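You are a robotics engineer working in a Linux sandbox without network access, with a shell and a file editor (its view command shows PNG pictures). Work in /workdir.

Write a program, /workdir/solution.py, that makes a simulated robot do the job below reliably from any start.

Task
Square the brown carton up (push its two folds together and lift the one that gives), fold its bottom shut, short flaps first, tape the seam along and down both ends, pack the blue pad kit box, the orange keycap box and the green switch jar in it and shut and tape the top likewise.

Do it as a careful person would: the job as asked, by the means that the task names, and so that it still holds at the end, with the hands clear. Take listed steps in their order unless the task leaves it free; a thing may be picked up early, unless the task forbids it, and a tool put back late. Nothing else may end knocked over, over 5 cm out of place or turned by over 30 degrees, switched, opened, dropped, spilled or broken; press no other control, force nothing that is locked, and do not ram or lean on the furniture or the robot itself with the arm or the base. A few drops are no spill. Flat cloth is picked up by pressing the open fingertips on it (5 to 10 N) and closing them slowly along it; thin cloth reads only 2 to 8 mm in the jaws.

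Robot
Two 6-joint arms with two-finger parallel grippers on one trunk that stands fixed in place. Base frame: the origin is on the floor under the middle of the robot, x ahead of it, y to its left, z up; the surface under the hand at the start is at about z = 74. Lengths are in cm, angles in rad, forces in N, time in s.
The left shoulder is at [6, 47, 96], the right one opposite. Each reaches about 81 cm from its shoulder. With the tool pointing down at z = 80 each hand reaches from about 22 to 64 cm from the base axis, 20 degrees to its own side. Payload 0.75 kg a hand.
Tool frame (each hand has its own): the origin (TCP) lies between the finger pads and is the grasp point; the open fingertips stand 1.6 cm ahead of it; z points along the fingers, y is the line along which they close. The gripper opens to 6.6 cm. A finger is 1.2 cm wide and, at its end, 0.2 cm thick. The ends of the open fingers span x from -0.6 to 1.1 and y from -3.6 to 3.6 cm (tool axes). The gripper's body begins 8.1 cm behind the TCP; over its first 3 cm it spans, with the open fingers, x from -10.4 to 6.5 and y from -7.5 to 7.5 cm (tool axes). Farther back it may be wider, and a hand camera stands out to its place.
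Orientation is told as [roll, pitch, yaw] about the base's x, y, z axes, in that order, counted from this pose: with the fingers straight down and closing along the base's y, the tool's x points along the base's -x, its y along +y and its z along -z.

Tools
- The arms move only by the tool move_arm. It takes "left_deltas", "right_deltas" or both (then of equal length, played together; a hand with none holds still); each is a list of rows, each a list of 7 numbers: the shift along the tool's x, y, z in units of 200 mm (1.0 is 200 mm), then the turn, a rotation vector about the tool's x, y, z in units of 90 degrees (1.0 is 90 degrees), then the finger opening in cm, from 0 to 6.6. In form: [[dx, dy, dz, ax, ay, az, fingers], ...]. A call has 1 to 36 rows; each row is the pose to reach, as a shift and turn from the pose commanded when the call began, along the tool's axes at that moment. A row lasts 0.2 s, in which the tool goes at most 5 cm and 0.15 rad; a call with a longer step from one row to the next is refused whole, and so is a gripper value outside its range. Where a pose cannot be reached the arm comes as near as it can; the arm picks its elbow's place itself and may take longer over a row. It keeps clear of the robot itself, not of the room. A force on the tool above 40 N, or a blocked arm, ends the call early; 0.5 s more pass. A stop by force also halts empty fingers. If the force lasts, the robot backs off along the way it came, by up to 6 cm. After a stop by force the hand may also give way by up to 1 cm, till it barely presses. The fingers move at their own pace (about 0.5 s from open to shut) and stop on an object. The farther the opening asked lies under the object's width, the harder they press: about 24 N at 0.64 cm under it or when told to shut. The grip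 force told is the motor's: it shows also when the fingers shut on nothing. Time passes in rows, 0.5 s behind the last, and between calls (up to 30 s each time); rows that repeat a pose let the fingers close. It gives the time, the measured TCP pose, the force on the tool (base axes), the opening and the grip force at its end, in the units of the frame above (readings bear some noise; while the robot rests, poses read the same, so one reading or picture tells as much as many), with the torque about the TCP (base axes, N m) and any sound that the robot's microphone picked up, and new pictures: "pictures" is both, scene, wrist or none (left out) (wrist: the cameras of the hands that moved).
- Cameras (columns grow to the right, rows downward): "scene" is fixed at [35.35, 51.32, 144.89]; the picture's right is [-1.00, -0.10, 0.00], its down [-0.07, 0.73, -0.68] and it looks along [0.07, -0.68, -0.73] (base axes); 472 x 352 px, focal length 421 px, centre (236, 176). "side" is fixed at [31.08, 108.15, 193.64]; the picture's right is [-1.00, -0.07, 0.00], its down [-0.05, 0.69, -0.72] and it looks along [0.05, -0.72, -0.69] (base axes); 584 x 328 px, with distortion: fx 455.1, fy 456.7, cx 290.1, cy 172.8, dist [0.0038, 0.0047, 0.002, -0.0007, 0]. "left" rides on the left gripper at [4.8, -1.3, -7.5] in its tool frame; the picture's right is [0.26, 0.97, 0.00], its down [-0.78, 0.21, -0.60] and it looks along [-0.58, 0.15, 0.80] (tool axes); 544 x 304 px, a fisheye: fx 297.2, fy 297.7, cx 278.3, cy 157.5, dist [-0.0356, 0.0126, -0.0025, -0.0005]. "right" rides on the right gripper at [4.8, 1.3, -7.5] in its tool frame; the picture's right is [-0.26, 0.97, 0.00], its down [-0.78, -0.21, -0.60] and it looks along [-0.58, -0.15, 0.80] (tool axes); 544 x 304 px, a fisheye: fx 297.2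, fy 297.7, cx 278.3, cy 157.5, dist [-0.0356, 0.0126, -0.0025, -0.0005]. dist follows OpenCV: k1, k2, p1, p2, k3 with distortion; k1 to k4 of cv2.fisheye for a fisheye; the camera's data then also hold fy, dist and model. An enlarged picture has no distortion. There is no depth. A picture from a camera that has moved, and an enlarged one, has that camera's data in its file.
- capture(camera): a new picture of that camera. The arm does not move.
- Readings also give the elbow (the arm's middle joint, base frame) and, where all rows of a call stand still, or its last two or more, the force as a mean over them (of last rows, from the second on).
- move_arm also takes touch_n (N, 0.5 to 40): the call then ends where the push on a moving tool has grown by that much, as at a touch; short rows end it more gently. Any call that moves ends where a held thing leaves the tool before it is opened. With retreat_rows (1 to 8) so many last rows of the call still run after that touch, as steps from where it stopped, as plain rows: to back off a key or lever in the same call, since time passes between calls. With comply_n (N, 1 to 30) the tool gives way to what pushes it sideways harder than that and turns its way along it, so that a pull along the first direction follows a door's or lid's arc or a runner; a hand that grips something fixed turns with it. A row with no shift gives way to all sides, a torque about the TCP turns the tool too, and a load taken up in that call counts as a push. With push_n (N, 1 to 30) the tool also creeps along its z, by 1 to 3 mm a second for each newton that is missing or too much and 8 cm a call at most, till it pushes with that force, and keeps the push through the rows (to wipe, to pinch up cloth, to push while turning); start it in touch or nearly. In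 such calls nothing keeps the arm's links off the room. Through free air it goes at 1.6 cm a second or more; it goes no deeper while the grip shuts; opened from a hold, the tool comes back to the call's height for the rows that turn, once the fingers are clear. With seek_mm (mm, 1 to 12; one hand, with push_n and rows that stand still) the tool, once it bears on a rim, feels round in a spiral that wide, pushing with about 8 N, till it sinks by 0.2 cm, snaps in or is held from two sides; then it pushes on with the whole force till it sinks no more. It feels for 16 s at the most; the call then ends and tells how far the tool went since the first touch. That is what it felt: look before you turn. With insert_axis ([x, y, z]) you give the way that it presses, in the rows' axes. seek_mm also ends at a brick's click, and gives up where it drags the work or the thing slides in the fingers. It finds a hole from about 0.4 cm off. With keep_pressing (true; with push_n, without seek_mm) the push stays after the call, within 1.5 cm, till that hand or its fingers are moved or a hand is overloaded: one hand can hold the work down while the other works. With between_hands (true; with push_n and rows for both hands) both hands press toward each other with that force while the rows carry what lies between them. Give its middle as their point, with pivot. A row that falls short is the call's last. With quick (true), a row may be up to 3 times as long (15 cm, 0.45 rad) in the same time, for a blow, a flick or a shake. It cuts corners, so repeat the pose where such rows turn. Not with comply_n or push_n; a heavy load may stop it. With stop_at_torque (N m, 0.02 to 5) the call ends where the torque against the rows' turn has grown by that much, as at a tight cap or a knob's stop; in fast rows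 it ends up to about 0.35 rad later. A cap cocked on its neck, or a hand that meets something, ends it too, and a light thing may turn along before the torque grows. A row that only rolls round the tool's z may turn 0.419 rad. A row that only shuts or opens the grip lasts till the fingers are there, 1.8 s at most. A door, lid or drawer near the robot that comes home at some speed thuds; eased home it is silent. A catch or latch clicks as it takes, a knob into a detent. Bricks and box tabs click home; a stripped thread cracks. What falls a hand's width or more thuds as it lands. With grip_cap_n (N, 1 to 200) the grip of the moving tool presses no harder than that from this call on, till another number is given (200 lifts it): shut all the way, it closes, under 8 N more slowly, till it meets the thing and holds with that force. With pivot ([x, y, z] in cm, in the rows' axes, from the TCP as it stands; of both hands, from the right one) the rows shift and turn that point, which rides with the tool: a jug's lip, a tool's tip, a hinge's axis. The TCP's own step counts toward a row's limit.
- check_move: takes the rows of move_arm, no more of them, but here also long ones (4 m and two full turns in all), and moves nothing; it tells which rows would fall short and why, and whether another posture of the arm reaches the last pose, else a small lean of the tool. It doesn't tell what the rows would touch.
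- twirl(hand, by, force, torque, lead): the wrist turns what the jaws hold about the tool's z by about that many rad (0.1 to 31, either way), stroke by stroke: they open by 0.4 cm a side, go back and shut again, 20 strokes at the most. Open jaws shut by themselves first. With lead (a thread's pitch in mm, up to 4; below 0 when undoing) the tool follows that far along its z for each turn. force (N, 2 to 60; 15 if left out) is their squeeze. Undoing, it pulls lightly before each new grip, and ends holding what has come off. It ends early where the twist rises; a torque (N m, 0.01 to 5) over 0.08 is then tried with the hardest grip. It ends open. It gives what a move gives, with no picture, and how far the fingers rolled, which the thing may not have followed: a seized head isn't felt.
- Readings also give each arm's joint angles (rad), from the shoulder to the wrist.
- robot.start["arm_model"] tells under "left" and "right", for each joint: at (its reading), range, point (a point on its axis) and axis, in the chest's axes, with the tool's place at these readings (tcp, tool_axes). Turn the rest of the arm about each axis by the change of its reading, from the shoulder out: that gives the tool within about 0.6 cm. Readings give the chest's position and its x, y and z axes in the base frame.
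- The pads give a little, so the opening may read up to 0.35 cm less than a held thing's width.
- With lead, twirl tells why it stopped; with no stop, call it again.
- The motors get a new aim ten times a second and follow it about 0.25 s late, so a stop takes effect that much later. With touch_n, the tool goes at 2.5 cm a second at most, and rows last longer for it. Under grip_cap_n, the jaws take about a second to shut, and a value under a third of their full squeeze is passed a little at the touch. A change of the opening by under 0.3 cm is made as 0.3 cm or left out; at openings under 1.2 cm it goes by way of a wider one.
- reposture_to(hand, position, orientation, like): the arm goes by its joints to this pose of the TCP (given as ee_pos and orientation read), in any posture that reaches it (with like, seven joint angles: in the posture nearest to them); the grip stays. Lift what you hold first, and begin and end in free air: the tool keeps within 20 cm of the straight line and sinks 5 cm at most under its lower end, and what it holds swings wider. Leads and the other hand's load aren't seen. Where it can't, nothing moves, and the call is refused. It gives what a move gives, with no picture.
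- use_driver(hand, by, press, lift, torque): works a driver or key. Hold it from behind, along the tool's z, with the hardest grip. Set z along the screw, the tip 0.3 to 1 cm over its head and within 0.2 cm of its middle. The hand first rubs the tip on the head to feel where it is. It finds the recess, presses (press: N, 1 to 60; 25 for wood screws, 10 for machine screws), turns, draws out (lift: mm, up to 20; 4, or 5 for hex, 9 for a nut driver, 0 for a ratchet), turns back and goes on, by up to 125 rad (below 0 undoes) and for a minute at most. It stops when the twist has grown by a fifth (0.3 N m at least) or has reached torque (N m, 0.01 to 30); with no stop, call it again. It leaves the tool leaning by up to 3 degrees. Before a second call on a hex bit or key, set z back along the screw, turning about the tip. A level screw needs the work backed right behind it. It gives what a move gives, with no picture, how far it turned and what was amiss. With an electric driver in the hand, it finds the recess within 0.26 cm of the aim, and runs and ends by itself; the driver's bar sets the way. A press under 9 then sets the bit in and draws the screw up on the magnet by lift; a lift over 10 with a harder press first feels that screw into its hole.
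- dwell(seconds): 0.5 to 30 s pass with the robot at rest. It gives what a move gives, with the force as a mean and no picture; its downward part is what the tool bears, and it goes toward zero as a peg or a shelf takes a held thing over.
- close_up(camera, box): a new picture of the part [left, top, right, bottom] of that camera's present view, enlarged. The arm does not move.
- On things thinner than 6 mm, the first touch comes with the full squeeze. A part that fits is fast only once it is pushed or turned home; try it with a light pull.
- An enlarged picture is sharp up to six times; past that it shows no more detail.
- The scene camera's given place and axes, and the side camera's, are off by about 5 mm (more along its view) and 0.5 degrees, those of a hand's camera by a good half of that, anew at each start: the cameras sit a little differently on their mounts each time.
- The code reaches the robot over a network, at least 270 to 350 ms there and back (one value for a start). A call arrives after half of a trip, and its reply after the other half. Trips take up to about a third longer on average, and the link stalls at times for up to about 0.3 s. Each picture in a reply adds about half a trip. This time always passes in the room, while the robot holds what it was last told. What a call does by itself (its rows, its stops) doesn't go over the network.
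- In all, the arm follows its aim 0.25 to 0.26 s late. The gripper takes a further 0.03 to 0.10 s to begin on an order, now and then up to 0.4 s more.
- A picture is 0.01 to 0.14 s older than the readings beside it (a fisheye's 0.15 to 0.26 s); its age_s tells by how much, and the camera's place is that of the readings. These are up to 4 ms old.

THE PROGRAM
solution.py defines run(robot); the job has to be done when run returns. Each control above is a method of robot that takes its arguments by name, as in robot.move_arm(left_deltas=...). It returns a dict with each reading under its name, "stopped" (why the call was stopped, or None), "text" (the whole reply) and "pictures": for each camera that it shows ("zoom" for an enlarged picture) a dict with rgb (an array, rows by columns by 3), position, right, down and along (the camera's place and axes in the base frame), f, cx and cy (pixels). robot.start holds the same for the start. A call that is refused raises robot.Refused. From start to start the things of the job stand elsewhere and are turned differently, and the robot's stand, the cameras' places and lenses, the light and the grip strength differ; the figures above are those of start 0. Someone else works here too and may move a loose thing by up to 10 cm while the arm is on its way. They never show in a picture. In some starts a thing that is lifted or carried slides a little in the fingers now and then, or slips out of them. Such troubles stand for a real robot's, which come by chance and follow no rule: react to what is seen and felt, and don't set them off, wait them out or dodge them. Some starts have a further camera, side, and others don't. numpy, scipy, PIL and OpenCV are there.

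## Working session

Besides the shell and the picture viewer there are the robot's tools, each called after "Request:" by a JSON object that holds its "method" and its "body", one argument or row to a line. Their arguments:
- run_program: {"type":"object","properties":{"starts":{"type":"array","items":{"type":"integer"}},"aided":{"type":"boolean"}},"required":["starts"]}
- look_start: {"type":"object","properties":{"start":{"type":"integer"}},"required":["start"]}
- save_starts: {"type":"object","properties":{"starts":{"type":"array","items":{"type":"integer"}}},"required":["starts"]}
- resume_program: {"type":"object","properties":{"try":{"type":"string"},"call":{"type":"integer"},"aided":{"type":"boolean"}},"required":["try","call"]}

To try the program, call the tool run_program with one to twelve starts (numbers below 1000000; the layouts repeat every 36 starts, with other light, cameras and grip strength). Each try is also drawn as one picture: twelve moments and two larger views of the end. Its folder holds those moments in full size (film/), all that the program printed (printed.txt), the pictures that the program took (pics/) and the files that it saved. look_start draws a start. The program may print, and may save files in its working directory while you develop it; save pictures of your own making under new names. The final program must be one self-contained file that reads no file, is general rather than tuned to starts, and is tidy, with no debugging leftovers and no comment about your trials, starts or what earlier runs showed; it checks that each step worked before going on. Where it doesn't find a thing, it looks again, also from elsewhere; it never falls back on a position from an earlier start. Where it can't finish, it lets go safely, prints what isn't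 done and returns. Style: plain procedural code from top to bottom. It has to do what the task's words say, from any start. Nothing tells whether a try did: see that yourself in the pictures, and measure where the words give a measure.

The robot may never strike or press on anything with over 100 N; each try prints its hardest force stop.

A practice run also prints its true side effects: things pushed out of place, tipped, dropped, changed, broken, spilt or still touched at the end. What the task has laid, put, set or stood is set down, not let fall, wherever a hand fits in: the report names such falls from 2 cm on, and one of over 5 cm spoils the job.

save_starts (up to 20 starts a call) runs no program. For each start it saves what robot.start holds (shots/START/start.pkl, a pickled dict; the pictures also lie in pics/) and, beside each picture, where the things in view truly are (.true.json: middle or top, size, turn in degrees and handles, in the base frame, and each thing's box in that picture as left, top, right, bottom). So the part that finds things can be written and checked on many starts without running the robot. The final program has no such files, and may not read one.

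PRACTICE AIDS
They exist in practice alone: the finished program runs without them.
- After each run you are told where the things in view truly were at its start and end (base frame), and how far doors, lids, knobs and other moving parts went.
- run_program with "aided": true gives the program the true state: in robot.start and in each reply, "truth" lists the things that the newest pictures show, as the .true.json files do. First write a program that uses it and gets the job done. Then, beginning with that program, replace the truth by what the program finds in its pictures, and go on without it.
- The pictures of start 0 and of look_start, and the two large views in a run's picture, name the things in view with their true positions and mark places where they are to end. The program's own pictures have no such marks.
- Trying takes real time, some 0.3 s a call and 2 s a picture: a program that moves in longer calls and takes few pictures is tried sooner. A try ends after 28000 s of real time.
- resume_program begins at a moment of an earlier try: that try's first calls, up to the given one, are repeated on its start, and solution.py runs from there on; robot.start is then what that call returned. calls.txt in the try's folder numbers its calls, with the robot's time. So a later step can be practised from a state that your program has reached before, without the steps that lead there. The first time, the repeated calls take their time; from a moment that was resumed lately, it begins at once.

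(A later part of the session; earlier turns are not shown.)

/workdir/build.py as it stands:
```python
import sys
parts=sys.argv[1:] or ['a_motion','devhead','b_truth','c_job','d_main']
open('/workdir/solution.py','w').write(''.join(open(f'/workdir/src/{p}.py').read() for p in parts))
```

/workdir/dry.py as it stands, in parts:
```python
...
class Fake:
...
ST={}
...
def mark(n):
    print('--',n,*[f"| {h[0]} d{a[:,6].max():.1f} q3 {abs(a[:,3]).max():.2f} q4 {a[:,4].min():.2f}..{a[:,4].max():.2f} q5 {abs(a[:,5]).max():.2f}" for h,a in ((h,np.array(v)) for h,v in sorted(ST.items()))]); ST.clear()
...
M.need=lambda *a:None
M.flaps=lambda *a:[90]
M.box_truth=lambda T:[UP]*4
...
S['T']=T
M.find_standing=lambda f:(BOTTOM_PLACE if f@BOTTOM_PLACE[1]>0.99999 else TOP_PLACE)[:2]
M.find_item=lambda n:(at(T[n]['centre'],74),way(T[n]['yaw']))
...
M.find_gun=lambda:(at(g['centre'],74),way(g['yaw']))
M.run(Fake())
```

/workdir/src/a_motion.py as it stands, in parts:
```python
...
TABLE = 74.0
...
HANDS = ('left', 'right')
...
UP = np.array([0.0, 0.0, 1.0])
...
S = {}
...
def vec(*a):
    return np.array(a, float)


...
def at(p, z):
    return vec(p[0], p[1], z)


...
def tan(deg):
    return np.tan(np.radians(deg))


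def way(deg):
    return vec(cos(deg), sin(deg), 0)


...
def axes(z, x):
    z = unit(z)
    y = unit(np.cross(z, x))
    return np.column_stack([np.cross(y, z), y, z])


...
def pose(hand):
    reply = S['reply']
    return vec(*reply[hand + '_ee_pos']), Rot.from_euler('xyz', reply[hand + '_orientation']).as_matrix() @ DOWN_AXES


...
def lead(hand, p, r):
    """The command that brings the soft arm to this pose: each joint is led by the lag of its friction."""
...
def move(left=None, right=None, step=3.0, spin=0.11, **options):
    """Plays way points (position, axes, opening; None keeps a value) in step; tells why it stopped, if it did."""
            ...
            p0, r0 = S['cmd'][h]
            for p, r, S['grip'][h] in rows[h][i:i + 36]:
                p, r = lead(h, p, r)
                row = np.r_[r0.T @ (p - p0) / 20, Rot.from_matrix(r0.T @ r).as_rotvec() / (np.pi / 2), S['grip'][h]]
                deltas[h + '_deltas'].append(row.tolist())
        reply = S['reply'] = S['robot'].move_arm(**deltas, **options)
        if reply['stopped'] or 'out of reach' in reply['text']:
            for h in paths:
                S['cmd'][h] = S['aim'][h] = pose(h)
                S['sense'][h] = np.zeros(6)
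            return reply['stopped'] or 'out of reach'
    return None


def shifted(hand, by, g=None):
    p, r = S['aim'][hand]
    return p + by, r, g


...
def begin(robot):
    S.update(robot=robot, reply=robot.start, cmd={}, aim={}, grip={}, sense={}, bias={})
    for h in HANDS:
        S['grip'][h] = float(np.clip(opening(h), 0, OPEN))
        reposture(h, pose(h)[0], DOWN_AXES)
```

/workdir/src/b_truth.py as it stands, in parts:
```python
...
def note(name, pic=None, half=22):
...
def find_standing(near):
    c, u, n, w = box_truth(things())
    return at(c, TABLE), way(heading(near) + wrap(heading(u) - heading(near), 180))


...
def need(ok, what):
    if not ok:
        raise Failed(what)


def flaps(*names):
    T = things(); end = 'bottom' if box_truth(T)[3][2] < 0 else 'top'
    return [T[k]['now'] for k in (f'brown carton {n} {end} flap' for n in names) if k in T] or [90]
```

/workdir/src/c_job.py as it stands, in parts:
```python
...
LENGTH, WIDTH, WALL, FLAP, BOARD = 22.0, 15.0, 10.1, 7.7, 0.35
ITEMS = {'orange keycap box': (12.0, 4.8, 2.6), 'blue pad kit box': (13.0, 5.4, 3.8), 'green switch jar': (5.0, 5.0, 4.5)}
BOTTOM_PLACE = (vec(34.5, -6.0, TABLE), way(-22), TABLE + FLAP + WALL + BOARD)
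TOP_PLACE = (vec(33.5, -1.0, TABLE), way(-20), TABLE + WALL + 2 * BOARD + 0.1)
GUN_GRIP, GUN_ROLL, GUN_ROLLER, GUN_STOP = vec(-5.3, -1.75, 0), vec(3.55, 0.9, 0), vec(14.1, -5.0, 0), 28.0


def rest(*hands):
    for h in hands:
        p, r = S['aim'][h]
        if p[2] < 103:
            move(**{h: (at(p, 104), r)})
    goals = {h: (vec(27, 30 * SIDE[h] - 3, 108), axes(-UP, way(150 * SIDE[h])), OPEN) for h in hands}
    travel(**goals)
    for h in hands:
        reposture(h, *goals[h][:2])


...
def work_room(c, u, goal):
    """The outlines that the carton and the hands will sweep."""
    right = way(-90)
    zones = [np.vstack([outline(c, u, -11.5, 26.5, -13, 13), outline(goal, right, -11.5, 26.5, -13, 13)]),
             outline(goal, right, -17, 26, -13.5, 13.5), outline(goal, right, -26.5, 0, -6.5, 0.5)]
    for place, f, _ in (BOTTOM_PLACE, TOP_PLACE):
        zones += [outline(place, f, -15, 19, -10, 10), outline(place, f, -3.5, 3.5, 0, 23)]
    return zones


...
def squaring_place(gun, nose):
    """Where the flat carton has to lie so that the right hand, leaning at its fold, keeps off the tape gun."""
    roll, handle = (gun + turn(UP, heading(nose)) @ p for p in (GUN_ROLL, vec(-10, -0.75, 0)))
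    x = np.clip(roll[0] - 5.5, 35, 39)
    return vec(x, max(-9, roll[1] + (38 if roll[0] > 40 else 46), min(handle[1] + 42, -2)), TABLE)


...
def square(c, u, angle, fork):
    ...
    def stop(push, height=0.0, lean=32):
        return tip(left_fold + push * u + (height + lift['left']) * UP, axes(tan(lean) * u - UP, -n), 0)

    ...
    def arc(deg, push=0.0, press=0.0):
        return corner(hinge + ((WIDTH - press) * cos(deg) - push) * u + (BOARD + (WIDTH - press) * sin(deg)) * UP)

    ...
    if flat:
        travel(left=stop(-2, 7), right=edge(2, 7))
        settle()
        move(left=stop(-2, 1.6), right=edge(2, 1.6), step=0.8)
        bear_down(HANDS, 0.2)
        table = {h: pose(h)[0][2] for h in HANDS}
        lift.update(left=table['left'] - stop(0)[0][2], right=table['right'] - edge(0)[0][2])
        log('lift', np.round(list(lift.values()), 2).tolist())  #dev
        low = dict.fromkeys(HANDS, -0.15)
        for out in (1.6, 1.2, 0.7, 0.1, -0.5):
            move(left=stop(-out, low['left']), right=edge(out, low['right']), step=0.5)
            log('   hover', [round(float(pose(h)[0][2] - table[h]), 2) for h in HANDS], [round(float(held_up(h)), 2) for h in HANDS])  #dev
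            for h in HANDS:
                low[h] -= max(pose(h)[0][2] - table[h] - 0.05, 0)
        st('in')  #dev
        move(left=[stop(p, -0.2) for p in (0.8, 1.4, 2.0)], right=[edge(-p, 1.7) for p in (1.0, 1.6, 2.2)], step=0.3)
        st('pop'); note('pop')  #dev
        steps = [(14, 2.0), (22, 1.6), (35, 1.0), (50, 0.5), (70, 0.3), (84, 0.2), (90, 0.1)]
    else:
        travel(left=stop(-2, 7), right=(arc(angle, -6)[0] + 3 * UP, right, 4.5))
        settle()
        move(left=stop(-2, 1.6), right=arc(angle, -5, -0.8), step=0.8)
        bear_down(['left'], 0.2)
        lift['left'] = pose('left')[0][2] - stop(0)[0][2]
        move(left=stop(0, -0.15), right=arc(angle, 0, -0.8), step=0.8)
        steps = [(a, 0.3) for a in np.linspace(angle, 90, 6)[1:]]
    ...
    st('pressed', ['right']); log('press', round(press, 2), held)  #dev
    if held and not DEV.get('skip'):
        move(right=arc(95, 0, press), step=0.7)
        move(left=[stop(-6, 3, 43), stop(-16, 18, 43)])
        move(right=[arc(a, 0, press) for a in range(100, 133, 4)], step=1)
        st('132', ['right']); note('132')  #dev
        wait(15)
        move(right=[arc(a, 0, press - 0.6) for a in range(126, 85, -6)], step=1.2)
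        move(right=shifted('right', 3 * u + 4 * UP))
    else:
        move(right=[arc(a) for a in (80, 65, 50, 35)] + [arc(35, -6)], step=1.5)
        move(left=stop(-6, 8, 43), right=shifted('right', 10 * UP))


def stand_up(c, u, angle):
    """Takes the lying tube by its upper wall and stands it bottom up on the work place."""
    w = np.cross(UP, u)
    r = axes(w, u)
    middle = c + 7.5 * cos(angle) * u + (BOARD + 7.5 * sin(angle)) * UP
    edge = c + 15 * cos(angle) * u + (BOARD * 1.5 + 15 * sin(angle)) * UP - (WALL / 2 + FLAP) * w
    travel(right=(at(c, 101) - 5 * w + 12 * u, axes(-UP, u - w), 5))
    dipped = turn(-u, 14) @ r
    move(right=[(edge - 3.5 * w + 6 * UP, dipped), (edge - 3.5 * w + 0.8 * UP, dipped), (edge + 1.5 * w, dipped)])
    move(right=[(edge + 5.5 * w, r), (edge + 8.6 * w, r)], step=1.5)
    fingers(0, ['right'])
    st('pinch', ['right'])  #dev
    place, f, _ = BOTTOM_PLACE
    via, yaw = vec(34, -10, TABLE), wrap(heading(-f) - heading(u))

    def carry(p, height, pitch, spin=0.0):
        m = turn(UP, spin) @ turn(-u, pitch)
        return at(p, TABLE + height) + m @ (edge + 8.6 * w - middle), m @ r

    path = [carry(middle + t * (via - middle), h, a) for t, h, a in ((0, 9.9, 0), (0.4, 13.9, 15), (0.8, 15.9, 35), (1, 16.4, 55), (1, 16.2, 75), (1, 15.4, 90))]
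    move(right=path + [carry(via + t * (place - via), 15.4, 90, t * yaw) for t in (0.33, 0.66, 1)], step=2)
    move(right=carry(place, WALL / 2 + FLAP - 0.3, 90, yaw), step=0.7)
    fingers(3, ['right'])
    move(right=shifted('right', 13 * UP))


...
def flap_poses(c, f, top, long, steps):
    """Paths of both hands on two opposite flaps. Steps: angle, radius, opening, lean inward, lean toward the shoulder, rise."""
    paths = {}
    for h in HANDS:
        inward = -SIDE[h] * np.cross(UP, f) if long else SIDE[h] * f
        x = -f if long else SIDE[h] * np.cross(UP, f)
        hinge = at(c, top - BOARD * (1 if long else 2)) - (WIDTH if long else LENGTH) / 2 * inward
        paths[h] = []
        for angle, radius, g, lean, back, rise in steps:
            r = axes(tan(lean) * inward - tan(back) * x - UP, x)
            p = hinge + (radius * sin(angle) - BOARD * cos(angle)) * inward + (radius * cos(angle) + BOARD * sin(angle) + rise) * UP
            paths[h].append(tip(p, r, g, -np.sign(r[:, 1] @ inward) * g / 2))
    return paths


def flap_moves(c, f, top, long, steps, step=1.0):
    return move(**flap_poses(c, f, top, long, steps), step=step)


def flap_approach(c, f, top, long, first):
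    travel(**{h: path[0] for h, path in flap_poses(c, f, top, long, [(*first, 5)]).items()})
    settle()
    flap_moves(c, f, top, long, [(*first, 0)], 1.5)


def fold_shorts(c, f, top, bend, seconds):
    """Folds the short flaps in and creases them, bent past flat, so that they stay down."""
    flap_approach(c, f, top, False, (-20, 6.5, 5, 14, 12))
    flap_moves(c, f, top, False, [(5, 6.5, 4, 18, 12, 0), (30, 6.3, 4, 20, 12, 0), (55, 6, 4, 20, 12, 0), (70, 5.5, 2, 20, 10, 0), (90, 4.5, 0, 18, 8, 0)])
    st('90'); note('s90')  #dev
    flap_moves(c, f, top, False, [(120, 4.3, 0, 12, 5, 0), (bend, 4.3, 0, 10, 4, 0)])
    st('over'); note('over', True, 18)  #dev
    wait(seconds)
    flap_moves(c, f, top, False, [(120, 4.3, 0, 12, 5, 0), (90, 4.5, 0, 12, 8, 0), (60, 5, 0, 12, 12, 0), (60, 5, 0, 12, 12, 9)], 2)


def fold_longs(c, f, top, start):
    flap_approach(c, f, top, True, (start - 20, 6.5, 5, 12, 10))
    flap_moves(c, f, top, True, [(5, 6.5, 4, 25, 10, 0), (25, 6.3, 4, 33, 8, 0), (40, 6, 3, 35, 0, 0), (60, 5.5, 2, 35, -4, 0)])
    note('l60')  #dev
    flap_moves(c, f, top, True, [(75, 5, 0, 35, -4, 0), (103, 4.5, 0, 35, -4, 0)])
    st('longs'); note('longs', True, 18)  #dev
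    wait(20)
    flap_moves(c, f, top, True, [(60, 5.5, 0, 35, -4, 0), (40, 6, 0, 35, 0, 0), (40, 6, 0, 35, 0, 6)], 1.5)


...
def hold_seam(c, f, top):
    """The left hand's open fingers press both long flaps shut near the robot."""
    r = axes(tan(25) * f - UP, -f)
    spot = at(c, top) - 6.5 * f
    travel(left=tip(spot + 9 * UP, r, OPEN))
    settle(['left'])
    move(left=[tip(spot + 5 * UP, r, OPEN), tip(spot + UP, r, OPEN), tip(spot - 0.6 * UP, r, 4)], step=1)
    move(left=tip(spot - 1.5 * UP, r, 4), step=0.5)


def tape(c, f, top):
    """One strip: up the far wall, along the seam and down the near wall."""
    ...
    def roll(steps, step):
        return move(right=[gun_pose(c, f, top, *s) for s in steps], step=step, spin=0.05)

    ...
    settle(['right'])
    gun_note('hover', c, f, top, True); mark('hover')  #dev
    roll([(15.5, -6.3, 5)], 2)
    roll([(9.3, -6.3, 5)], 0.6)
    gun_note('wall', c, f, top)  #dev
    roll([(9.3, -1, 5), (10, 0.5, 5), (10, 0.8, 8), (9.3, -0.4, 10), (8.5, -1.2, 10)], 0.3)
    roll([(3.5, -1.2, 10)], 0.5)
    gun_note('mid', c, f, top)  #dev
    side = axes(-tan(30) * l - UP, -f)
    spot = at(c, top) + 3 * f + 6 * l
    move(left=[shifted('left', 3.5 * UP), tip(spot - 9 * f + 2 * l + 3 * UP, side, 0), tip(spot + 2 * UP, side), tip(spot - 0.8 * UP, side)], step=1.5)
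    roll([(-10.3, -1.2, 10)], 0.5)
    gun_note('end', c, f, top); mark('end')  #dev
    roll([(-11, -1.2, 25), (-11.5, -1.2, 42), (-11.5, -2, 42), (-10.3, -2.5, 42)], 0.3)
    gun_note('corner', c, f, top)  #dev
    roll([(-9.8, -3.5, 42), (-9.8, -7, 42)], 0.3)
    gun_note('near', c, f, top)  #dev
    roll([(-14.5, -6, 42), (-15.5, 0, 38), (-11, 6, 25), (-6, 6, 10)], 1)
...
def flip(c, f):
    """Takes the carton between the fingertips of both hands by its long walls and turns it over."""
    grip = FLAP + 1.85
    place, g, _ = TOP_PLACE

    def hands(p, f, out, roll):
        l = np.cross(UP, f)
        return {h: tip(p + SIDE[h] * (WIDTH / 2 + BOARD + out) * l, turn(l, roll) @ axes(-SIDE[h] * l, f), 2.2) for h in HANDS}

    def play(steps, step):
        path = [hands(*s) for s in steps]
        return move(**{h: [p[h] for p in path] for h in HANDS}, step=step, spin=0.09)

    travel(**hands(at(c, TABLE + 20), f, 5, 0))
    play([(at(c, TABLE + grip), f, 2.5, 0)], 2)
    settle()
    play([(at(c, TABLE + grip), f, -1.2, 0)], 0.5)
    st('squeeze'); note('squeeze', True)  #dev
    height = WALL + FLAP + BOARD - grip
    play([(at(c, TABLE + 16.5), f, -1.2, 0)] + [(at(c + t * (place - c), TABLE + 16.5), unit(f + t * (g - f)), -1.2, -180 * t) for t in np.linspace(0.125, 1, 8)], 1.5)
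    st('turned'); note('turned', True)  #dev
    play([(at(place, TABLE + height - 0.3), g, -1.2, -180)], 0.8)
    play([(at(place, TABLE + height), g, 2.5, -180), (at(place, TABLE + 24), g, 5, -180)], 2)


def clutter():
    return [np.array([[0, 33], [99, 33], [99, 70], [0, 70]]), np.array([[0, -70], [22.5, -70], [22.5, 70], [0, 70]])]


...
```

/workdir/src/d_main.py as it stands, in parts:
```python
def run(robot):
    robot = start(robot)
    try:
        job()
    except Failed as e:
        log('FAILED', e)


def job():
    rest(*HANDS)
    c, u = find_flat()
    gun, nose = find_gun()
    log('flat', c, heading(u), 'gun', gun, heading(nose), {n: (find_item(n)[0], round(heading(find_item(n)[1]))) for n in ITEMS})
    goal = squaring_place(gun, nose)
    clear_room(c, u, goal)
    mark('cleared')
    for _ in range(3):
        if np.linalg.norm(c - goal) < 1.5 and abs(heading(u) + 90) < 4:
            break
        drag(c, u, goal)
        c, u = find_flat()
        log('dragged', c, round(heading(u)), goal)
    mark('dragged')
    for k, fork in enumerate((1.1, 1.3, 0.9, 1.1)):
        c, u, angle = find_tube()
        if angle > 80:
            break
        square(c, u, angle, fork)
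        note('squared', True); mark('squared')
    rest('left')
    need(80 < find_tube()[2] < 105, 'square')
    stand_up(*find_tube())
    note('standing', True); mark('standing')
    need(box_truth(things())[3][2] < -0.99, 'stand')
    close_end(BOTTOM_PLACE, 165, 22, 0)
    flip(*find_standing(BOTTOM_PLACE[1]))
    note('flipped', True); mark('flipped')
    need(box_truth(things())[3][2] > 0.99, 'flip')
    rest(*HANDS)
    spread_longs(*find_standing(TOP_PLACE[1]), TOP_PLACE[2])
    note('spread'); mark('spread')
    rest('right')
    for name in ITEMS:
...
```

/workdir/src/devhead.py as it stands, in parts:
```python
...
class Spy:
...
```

View /workdir/v/m.png

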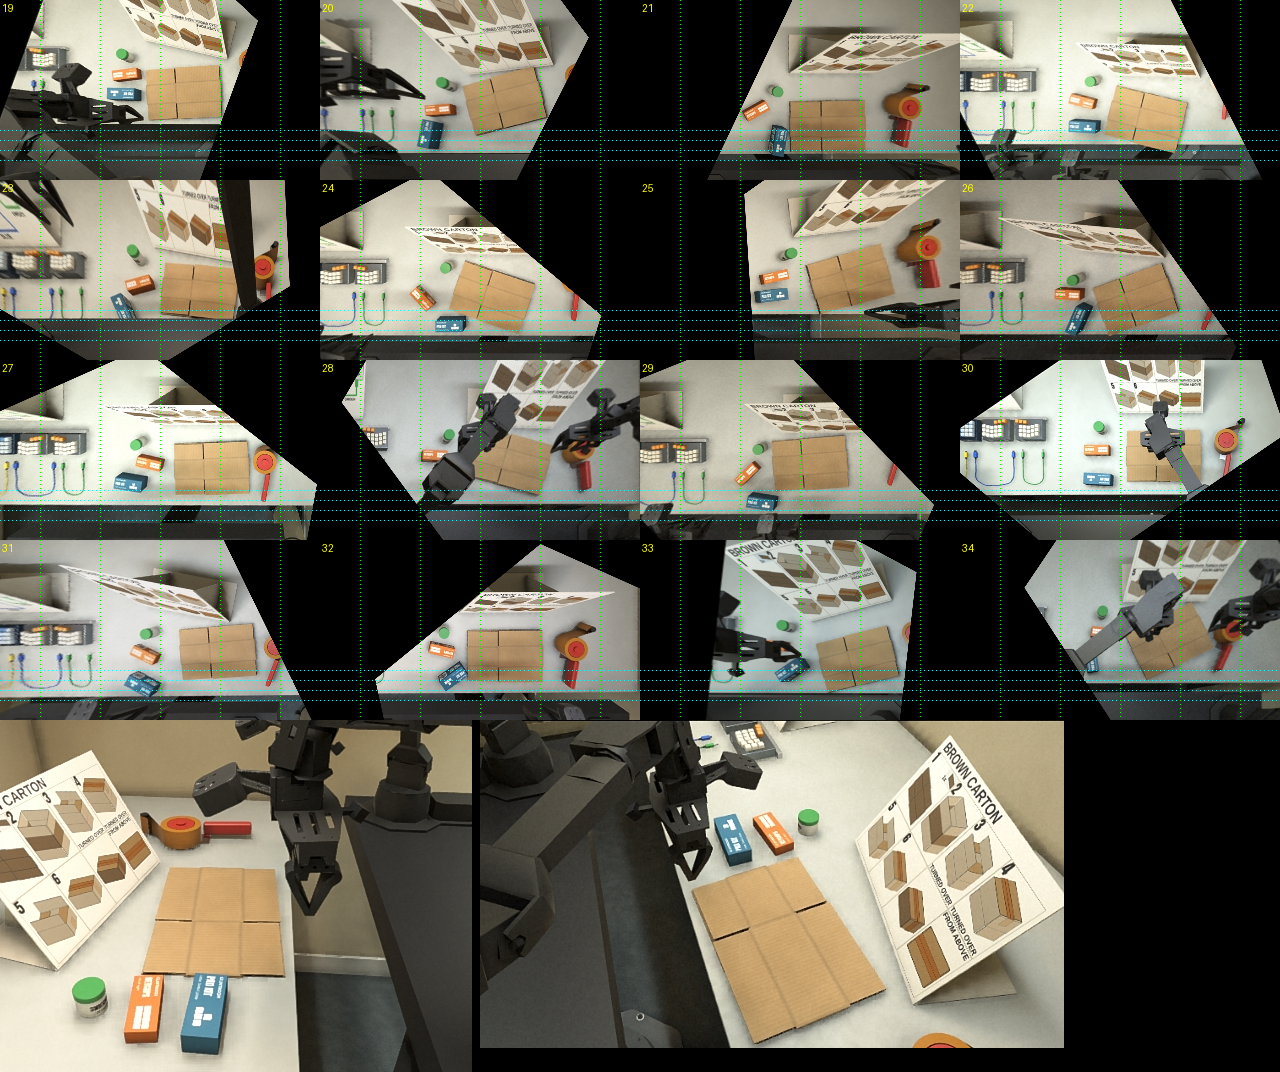

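```bash
cd /workdir && python3 - <<'EOF'
a=open('src/a_motion.py').read()
a=a.replace("""                S['cmd'][h] = S['aim'][h] = pose(h)
                S['sense'][h] = np.zeros(6)
""","""                S['aim'][h], S['sense'][h] = pose(h), np.zeros(6)
                lead(h, *pose(h))
""")
open('src/a_motion.py','w').write(a)
c=open('src/c_job.py').read()
c=c.replace("""        low = dict.fromkeys(HANDS, -0.15)
        for out in (1.6, 1.2, 0.7, 0.1, -0.5):
""","""        low = dict.fromkeys(HANDS, 0.15)
        move(left=stop(-2, 0.8), right=edge(2, 0.8))
        for out in (1.9, 1.6, 1.2, 0.8, 0.3, -0.3):
""")
c=c.replace("""                low[h] -= max(pose(h)[0][2] - table[h] - 0.05, 0)
""","""                hover = pose(h)[0][2] - table[h]
                low[h] += 0.15 if hover < 0.03 and out > 0.5 else min(0.14 - hover, 0)
""")
c=c.replace("move(left=[stop(p, -0.2) for p in (0.8, 1.4, 2.0)], right=[edge(-p, 1.7) for p in (1.0, 1.6, 2.2)], step=0.3)",
"move(left=[stop(p, low['left'] - 0.1) for p in (0.7, 1.1, 1.4, 1.7)], step=0.3,\n             right=[edge(-0.9, low['right']), edge(-1.3, 1.7), edge(-1.9, 1.7), edge(-2.5, 1.7)])")
c=c.replace("steps = [(14, 2.0), (22, 1.6),","steps = [(14, 2.2), (22, 1.7),")
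c=c.replace("        move(right=shifted('right', 3 * u + 4 * UP))\n","        move(right=[shifted('right', 0.5 * u + 0.5 * UP, 4), shifted('right', 3 * u + 4 * UP)], step=1)\n")
c=c.replace("move(right=[arc(a) for a in (80, 65, 50, 35)] + [arc(35, -6)], step=1.5)","move(right=[(*arc(a)[:2], 4.5) for a in (80, 65, 50, 35)] + [(*arc(35, -6)[:2], 4.5)], step=1.5)")
# places
c=c.replace("""BOTTOM_PLACE = (vec(34.5, -6.0, TABLE), way(-22), TABLE + FLAP + WALL + BOARD)
TOP_PLACE = (vec(33.5, -1.0, TABLE), way(-20), TABLE + WALL + 2 * BOARD + 0.1)
""","")
c=c.replace('''def rest(*hands):''','''def work_place(end):
    """Where the carton stands while that end is shut: its middle, its seam's direction and the height of its top."""
    if end == 'bottom':
        return vec(max(34, S['edge'] + 7), -6, TABLE), way(-30), TABLE + FLAP + WALL + BOARD
    return vec(max(33.5, S['edge'] + 8), -3, TABLE), way(-25), TABLE + WALL + 2 * BOARD + 0.1


def rest(*hands):''')
c=c.replace("for place, f, _ in (BOTTOM_PLACE, TOP_PLACE):","for place, f, _ in map(work_place, ('bottom', 'top')):")
c=c.replace("place, f, _ = BOTTOM_PLACE","place, f, _ = work_place('bottom')").replace("place, g, _ = TOP_PLACE","place, g, _ = work_place('top')")
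c=c.replace("np.array([[0, -70], [22.5, -70], [22.5, 70], [0, 70]])]","np.array([[0, -70], [S['edge'], -70], [S['edge'], 70], [0, 70]])]")
c=c.replace("""            r = axes(tan(lean) * inward - tan(back) * x - UP, x)
""","""            r = axes(tan(lean) * inward - tan(18 if long and h == 'left' else back) * x - UP, x)
""")
c=c.replace("flap_approach(c, f, top, False, (-20, 6.5, 5, 14, 12))","flap_approach(c, f, top, False, (-20, 6.5, 5, 6, 24))")
c=c.replace("[(5, 6.5, 4, 18, 12, 0), (30, 6.3, 4, 20, 12, 0), (55, 6, 4, 20, 12, 0),","[(5, 6.5, 4, 14, 24, 0), (30, 6.3, 4, 20, 22, 0), (55, 6, 4, 20, 16, 0),")
c=c.replace("(60, 5, 0, 12, 12, 0), (60, 5, 0, 12, 12, 9)], 2)","(60, 5, 0, 12, 14, 0), (60, 5, 0, 12, 26, 8)], 2)")
c=c.replace("[(*first, 5)]","[(*first, 4)]")
c=c.replace("    flap_moves(c, f, top, True, [(60, 5.5, 0, 35, -4, 0), (40, 6, 0, 35, 0, 0), (40, 6, 0, 35, 0, 6)], 1.5)","    flap_moves(c, f, top, True, [(60, 5.5, 1.5, 35, -4, 0), (40, 6, 3, 35, 0, 0), (40, 6, 3, 35, 0, 6)], 1.5)")
c=c.replace("""    fold_shorts(c, f, top, bend, seconds)
    note('shorts'); mark('shorts')  #dev
    need(min(flaps('left', 'right')) > 83, 'shorts')
""","""    for _ in range(4):
        fold_shorts(c, f, top, bend, seconds)
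        note('shorts'); mark('shorts')  #dev
        c, f = find_standing(f)
        if min(flaps('left', 'right')) > 92:
            break
    need(min(flaps('left', 'right')) > 88, 'shorts')
""")
c=c.replace("    spot = at(c, top) - 6.5 * f\n","    spot = at(c, top) + max(-6.5, (S['edge'] + 2 - c[0]) / f[0]) * f\n")
c=c.replace("spot = at(c, top) + 3 * f + 6 * l","spot = at(c, top) + 2 * f + 6 * l")
c=c.replace("side = axes(-tan(30) * l - UP, -f)","side = axes(tan(10) * f - tan(30) * l - UP, -f)")
open('src/c_job.py','w').write(c)
d=open('src/d_main.py').read()
d=d.replace("BOTTOM_PLACE","work_place('bottom')").replace("TOP_PLACE","work_place('top')")
d=d.replace("def job():\n","EDGES = [23,28,18,18,28,18,28,18,18,23,23,19,23,23,28,23,23,23,28,33,19,18,23,26,18,28,18,23,23,18,28,18,18,18,23,23]\n\n\ndef job():\n    S['edge'] = S.get('edge') or EDGES[int(os.getcwd().split('start')[-1]) % 36]\n")
d=d.replace("enumerate((1.1, 1.3, 0.9, 1.1))","enumerate((1.0, 0.8, 1.25, 1.0))")
d=d.replace("165, 22, 0)","165, 45, 0)")
open('src/d_main.py','w').write(d)
t=open('dry.py').read()
t=t.replace("M.find_standing=lambda f:(BOTTOM_PLACE if f@BOTTOM_PLACE[1]>0.99999 else TOP_PLACE)[:2]","S['edge']=EDGES[n]\nM.find_standing=lambda f:work_place('bottom' if f@work_place('bottom')[1]>0.99999 else 'top')[:2]")
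t=t.replace("M.flaps=lambda *a:[90]","M.flaps=lambda *a:[95]")
t=t.replace("M.run(Fake())","if __name__=='__main__': M.run(Fake())")
open('dry.py','w').write(t)
EOF
python3 build.py && cat > scan.py <<'EOF'
import sys; sys.argv=['x','6']
from dry import *
M.log=lambda *a:None; M.mark=lambda n:None
def trial(c,az,top,edge,bend):
    S['edge']=edge; begin(Spy(Fake())); rest(*HANDS); f=way(az); out=[]
    S['gun']=(np.zeros(3),0.)
    for fn in (lambda:fold_shorts(c,f,top,bend,1),lambda:fold_longs(c,f,top,0),lambda:hold_seam(c,f,top),lambda:tape(c,f,top)):
        ST.clear(); fn(); A={h:np.array(v) for h,v in ST.items()}
        out.append(' '.join(f"{h[0]}{a[:,6].max():.1f}/{a[:,4].min():.2f}" for h,a in sorted(A.items())))
    return ' | '.join(out)
for x,edge in ((34,23),(35.5,28),(40,33)):
    for y,az in ((-6,-22),(-6,-30),(-4,-30),(-8,-30),(-4,-38),(-6,-38)):
        print(x,y,az,trial(vec(x,y,74),az,92.15,edge,165))
for x,edge in ((33.5,23),(41,33)):
    for y,az in ((-1,-20),(-3,-25),(-3,-32)):
        print(x,y,az,trial(vec(x,y,74),az,84.9,edge,140))
EOF
python3 scan.py
```

```text
34 -6 -22 l52.9/0.89 r54.6/1.14 | l54.7/0.70 r51.4/0.50 | l55.2/1.04 | l53.5/0.86 r57.2/0.92
34 -6 -30 l52.6/0.91 r52.9/1.06 | l55.6/0.82 r49.9/0.42 | l54.5/0.95 | l55.8/0.92 r58.2/0.88
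34 -4 -30 l51.1/0.88 r54.2/1.07 | l54.2/0.81 r51.0/0.43 | l53.1/0.91 | l54.6/0.89 r59.9/0.89
34 -8 -30 l54.1/0.94 r51.6/1.05 | l57.1/0.84 r48.8/0.42 | l55.9/1.00 | l57.1/0.94 r56.7/0.88
34 -4 -38 l51.5/0.91 r52.4/1.00 | l55.4/0.94 r49.6/0.40 | l54.3/0.83 | l57.1/0.86 r64.1/0.89
34 -6 -38 l53.0/0.94 r51.1/0.99 | l56.7/0.95 r48.4/0.38 | l55.7/0.87 | l58.3/0.90 r62.3/0.88
35.5 -6 -22 l53.5/0.91 r55.7/1.17 | l55.5/0.73 r52.4/0.53 | l55.9/1.05 | l54.4/0.89 r58.2/0.93
35.5 -6 -30 l53.2/0.92 r54.0/1.08 | l56.4/0.85 r50.9/0.44 | l55.3/0.95 | l56.8/0.94 r58.3/0.89
35.5 -4 -30 l51.8/0.90 r55.2/1.10 | l55.0/0.84 r52.0/0.45 | l53.9/0.91 | l55.6/0.91 r59.8/0.90
35.5 -8 -30 l54.7/0.96 r52.8/1.07 | l57.8/0.87 r49.8/0.44 | l56.7/1.00 | l58.1/0.97 r56.8/0.89
35.5 -4 -38 l52.3/0.93 r53.5/1.02 | l56.2/0.97 r50.5/0.41 | l55.1/0.83 | l58.1/0.86 r63.9/0.89
35.5 -6 -38 l53.7/0.96 r52.2/1.01 | l57.6/0.99 r49.4/0.39 | l56.5/0.87 | l59.3/0.90 r62.1/0.88
40 -6 -22 l55.3/0.96 r59.1/1.28 | l57.9/0.83 r55.6/0.60 | l57.7/1.07 | l57.5/0.96 r61.2/0.98
40 -6 -30 l55.4/0.99 r57.4/1.18 | l58.9/0.96 r53.9/0.51 | l57.9/0.98 | l60.0/1.00 r59.4/0.93
40 -4 -30 l54.0/0.96 r58.6/1.20 | l57.6/0.94 r55.0/0.51 | l56.6/0.93 | l58.8/0.96 r60.4/0.94
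40 -8 -30 l56.9/1.02 r56.3/1.16 | l60.3/0.99 r52.9/0.51 | l59.3/1.03 | l61.2/1.04 r58.6/0.92
40 -4 -38 l54.7/0.97 r56.9/1.11 | l58.9/1.08 r53.5/0.46 | l58.0/0.85 | l61.4/0.88 r63.8/0.92
40 -6 -38 l56.1/1.01 r55.7/1.09 | l60.2/1.11 r52.4/0.44 | l59.4/0.90 | l62.5/0.93 r62.0/0.90
33.5 -1 -20 l46.6/0.60 r56.3/1.00 | l47.3/0.49 r51.5/0.35 | l48.1/0.79 | l46.7/0.59 r56.1/0.71
33.5 -3 -25 l47.9/0.63 r53.9/0.92 | l49.4/0.57 r49.1/0.28 | l48.9/0.77 | l49.5/0.64 r55.2/0.67
33.5 -3 -32 l47.3/0.66 r52.5/0.84 | l50.3/0.69 r47.7/0.20 | l49.4/0.69 | l51.7/0.67 r59.1/0.65
41 -1 -20 l50.0/0.68 r61.7/1.21 | l51.8/0.64 r56.7/0.49 | l50.9/0.78 | l52.4/0.70 r61.2/0.81
41 -3 -25 l51.3/0.73 r59.4/1.10 | l53.8/0.74 r54.4/0.42 | l52.9/0.77 | l55.1/0.74 r58.9/0.76
41 -3 -32 l51.0/0.77 r58.0/1.00 | l54.9/0.86 r52.9/0.33 | l54.1/0.70 | l57.4/0.73 r58.5/0.72
```

```bash
cd /workdir && python3 - <<'EOF'
c=open('src/c_job.py').read()
c=c.replace("vec(max(34, S['edge'] + 7), -6, TABLE), way(-30)","vec(max(34, S['edge'] + 7), -6.5, TABLE), way(-25)")
c=c.replace("vec(max(33.5, S['edge'] + 8), -3, TABLE), way(-25)","vec(max(33.5, S['edge'] + 7.5), -4, TABLE), way(-24)")
c=c.replace("x = np.clip(roll[0] - 5.5, 35, 39)","x = max(np.clip(roll[0] - 5.5, 35, 39), S['edge'] + 9)")
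open('src/c_job.py','w').write(c)
EOF
python3 build.py; for n in 6 19; do python3 dry.py $n | grep -E "LIMIT|aside" | cut -c1-200; done
```

```text
aside orange keycap box [49.8 21.  74. ] -1.0 (np.float64(3.185378022314386), np.float32(2.4984498), array([51., 24., 74.]), array([0., 1., 0.]))
aside blue pad kit box [37.4 24.  74. ] -3.5 (np.float64(1.6696009950310329), np.float32(1.0), array([37., 28., 74.]), array([1., 0., 0.]))
aside green switch jar [60.3 19.  74. ] -99 (np.float64(1.993490418734127), np.float32(10.287599), array([59., 27., 74.]), array([1., 0., 0.]))
  LIMIT 148 left ['far'] [39.6  2.6 97.7] [0.92, 0.82, 0.56, 0.02, 1.75, 0.22] 59.6
  LIMIT 149 left ['far'] [33.5 -3.4 95.3] [1.06, 0.93, 0.44, 0.03, 1.75, 0.65] 60.1
  LIMIT 152 left ['far'] [33.6 -3.7 93.5] [1.06, 0.91, 0.53, 0.04, 1.67, 0.65] 59.7
  LIMIT 153 left ['far'] [35.6 -1.9 96.1] [1.02, 0.94, 0.38, 0.02, 1.8, 0.64] 60.3
  LIMIT 158 left ['far'] [36.8  1.5 99.3] [0.98, 0.82, 0.5, -0.02, 1.83, 0.63] 59.9
  LIMIT 159 left ['far'] [33.6 -2.3 96. ] [1.07, 0.95, 0.38, -0.03, 1.84, 0.64] 60.3
  LIMIT 162 left ['far'] [34.7 -1.1 81.5] [1.1, 1.09, 0.6, -0.2, 1.61, 0.69] 59.3
  LIMIT 163 left ['far'] [36.6 -1.1 96.5] [1.01, 1.03, 0.21, -0.02, 1.92, 0.59] 60.9
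  LIMIT 168 left ['far'] [43.6  2.3 98.3] [0.91, 0.8, 0.6, -0.12, 1.58, -1.92] 59.4
  LIMIT 169 left ['far'] [37.5 -4.9 96.7] [1.08, 0.89, 0.49, -0.16, 1.55, -2.5] 59.9
  LIMIT 170 left ['far'] [40.6 -6.3 80. ] [1.04, 1.12, 0.6, -0.16, 1.21, -2.48] 59.4
  LIMIT 171 left ['far'] [40.6 -6.3 78.9] [1.04, 1.13, 0.61, -0.16, 1.19, -2.47] 59.3
  LIMIT 172 left ['far'] [40.6 -6.3 80.5] [1.04, 1.11, 0.59, -0.16, 1.22, -2.48] 59.4
  LIMIT 173 left ['far'] [36.5 -4.9 98. ] [1.08, 0.86, 0.5, -0.12, 1.57, -2.39] 59.9
aside orange keycap box [57.3 15.6 74. ] -99 (np.float64(2.4977699462791954), np.float32(6.6968994), array([55., 28., 74.]), array([1., 0., 0.]))
aside blue pad kit box [47.6 16.2 74. ] -7.2 (np.float64(1.4795928995015108), np.float32(1.0), array([41., 28., 74.]), array([1., 0., 0.]))
aside green switch jar [66.1 15.2 74. ] -99 (np.float64(2.0048217007406652), np.float32(2.09845), array([54., 21., 74.]), array([0., 1., 0.]))
  LIMIT 99 right ['far'] [ 53.6 -12.8 113.3] [0.57, 0.67, 0.38, 0.15, 1.6, -0.56] 60.3
  LIMIT 100 right ['far'] [ 54.  -13.  111.7] [0.56, 0.62, 0.54, 0.16, 1.51, -0.58] 59.7
  LIMIT 119 left ['far'] [ 46.1   1.5 102.4] [0.7, 0.77, 0.6, 0.45, 1.47, 0.33] 59.4
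  LIMIT 121 left ['far'] [ 45.5   2.3 104.5] [0.71, 0.76, 0.54, 0.43, 1.55, 0.36] 59.7
  LIMIT 129 left [1] [44.2  3.4 82.3] [0.5, 1.18, 1.09, 1.62, 1.51, -0.71] 54.6
  LIMIT 130 left [1] [45.   5.1 82.4] [0.47, 1.18, 1.1, 1.6, 1.54, -0.71] 54.4
  LIMIT 148 left ['far'] [43.4  5.2 96.9] [0.83, 0.85, 0.54, 0.02, 1.74, 0.53] 59.7
  LIMIT 149 left ['far'] [37.4 -1.8 94.6] [0.99, 1.04, 0.23, 0.03, 1.84, 0.58] 60.6
  LIMIT 152 left ['far'] [38.  -4.9 84.2] [0.97, 1.07, 0.55, 0.15, 1.43, 0.54] 59.6
  LIMIT 153 left ['far'] [39.8 -0.9 95.6] [0.95, 1.04, 0.21, 0.02, 1.88, 0.57] 61.6
  LIMIT 158 left ['far'] [40.2  3.4 98.3] [0.91, 0.85, 0.49, -0.02, 1.82, 0.56] 59.9
  LIMIT 159 left ['far'] [37.5 -0.8 95.1] [1.0, 1.05, 0.21, -0.03, 1.9, 0.57] 60.8
  LIMIT 159 left [1, 'far'] [39.2 -2.1 87.2] [1.01, 1.19, 0.21, -0.11, 1.82, 0.57] 61.7
  LIMIT 160 left [1, 'far'] [39.7 -1.1 79.5] [1.03, 1.32, 0.21, -0.22, 1.76, 0.59] 61.6
  LIMIT 161 left [1, 'far'] [39.7 -1.1 78.4] [1.03, 1.34, 0.21, -0.22, 1.74, 0.59] 61.6
  LIMIT 162 left [1, 'far'] [39.7 -1.1 79.9] [1.03, 1.32, 0.21, -0.22, 1.77, 0.59] 61.6
  LIMIT 162 left ['far'] [39.1 -2.6 89.6] [1.0, 1.15, 0.21, -0.07, 1.83, 0.57] 61.9
  LIMIT 163 left ['far'] [40.  -0.5 96.2] [0.96, 1.04, 0.21, -0.02, 1.91, 0.52] 62.1
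  LIMIT 168 left ['far'] [46.5  5.1 98.3] [0.84, 0.81, 0.57, -0.1, 1.61, -1.73] 59.5
  LIMIT 169 left ['far'] [41.6 -3.5 96.1] [1.0, 1.04, 0.21, -0.14, 1.67, -2.59] 60.6
  LIMIT 169 left [1, 'far'] [43.8 -5.5 87.6] [0.99, 1.19, 0.21, -0.14, 1.52, -2.58] 61.2
  LIMIT 170 left [1, 'far'] [45.6 -6.3 80. ] [0.97, 1.32, 0.21, -0.14, 1.4, -2.58] 62.0
  LIMIT 171 left [1, 'far'] [45.6 -6.3 78.9] [0.97, 1.33, 0.21, -0.14, 1.38, -2.58] 62.0
  LIMIT 172 left [1, 'far'] [45.6 -6.3 80.5] [0.97, 1.31, 0.21, -0.14, 1.4, -2.58] 62.1
  LIMIT 172 left ['far'] [43.1 -5.1 90. ] [1.0, 1.15, 0.21, -0.14, 1.56, -2.58] 61.0
  LIMIT 173 left ['far'] [41.2 -4.3 97.7] [1.0, 1.02, 0.21, -0.1, 1.69, -2.47] 61.5
```

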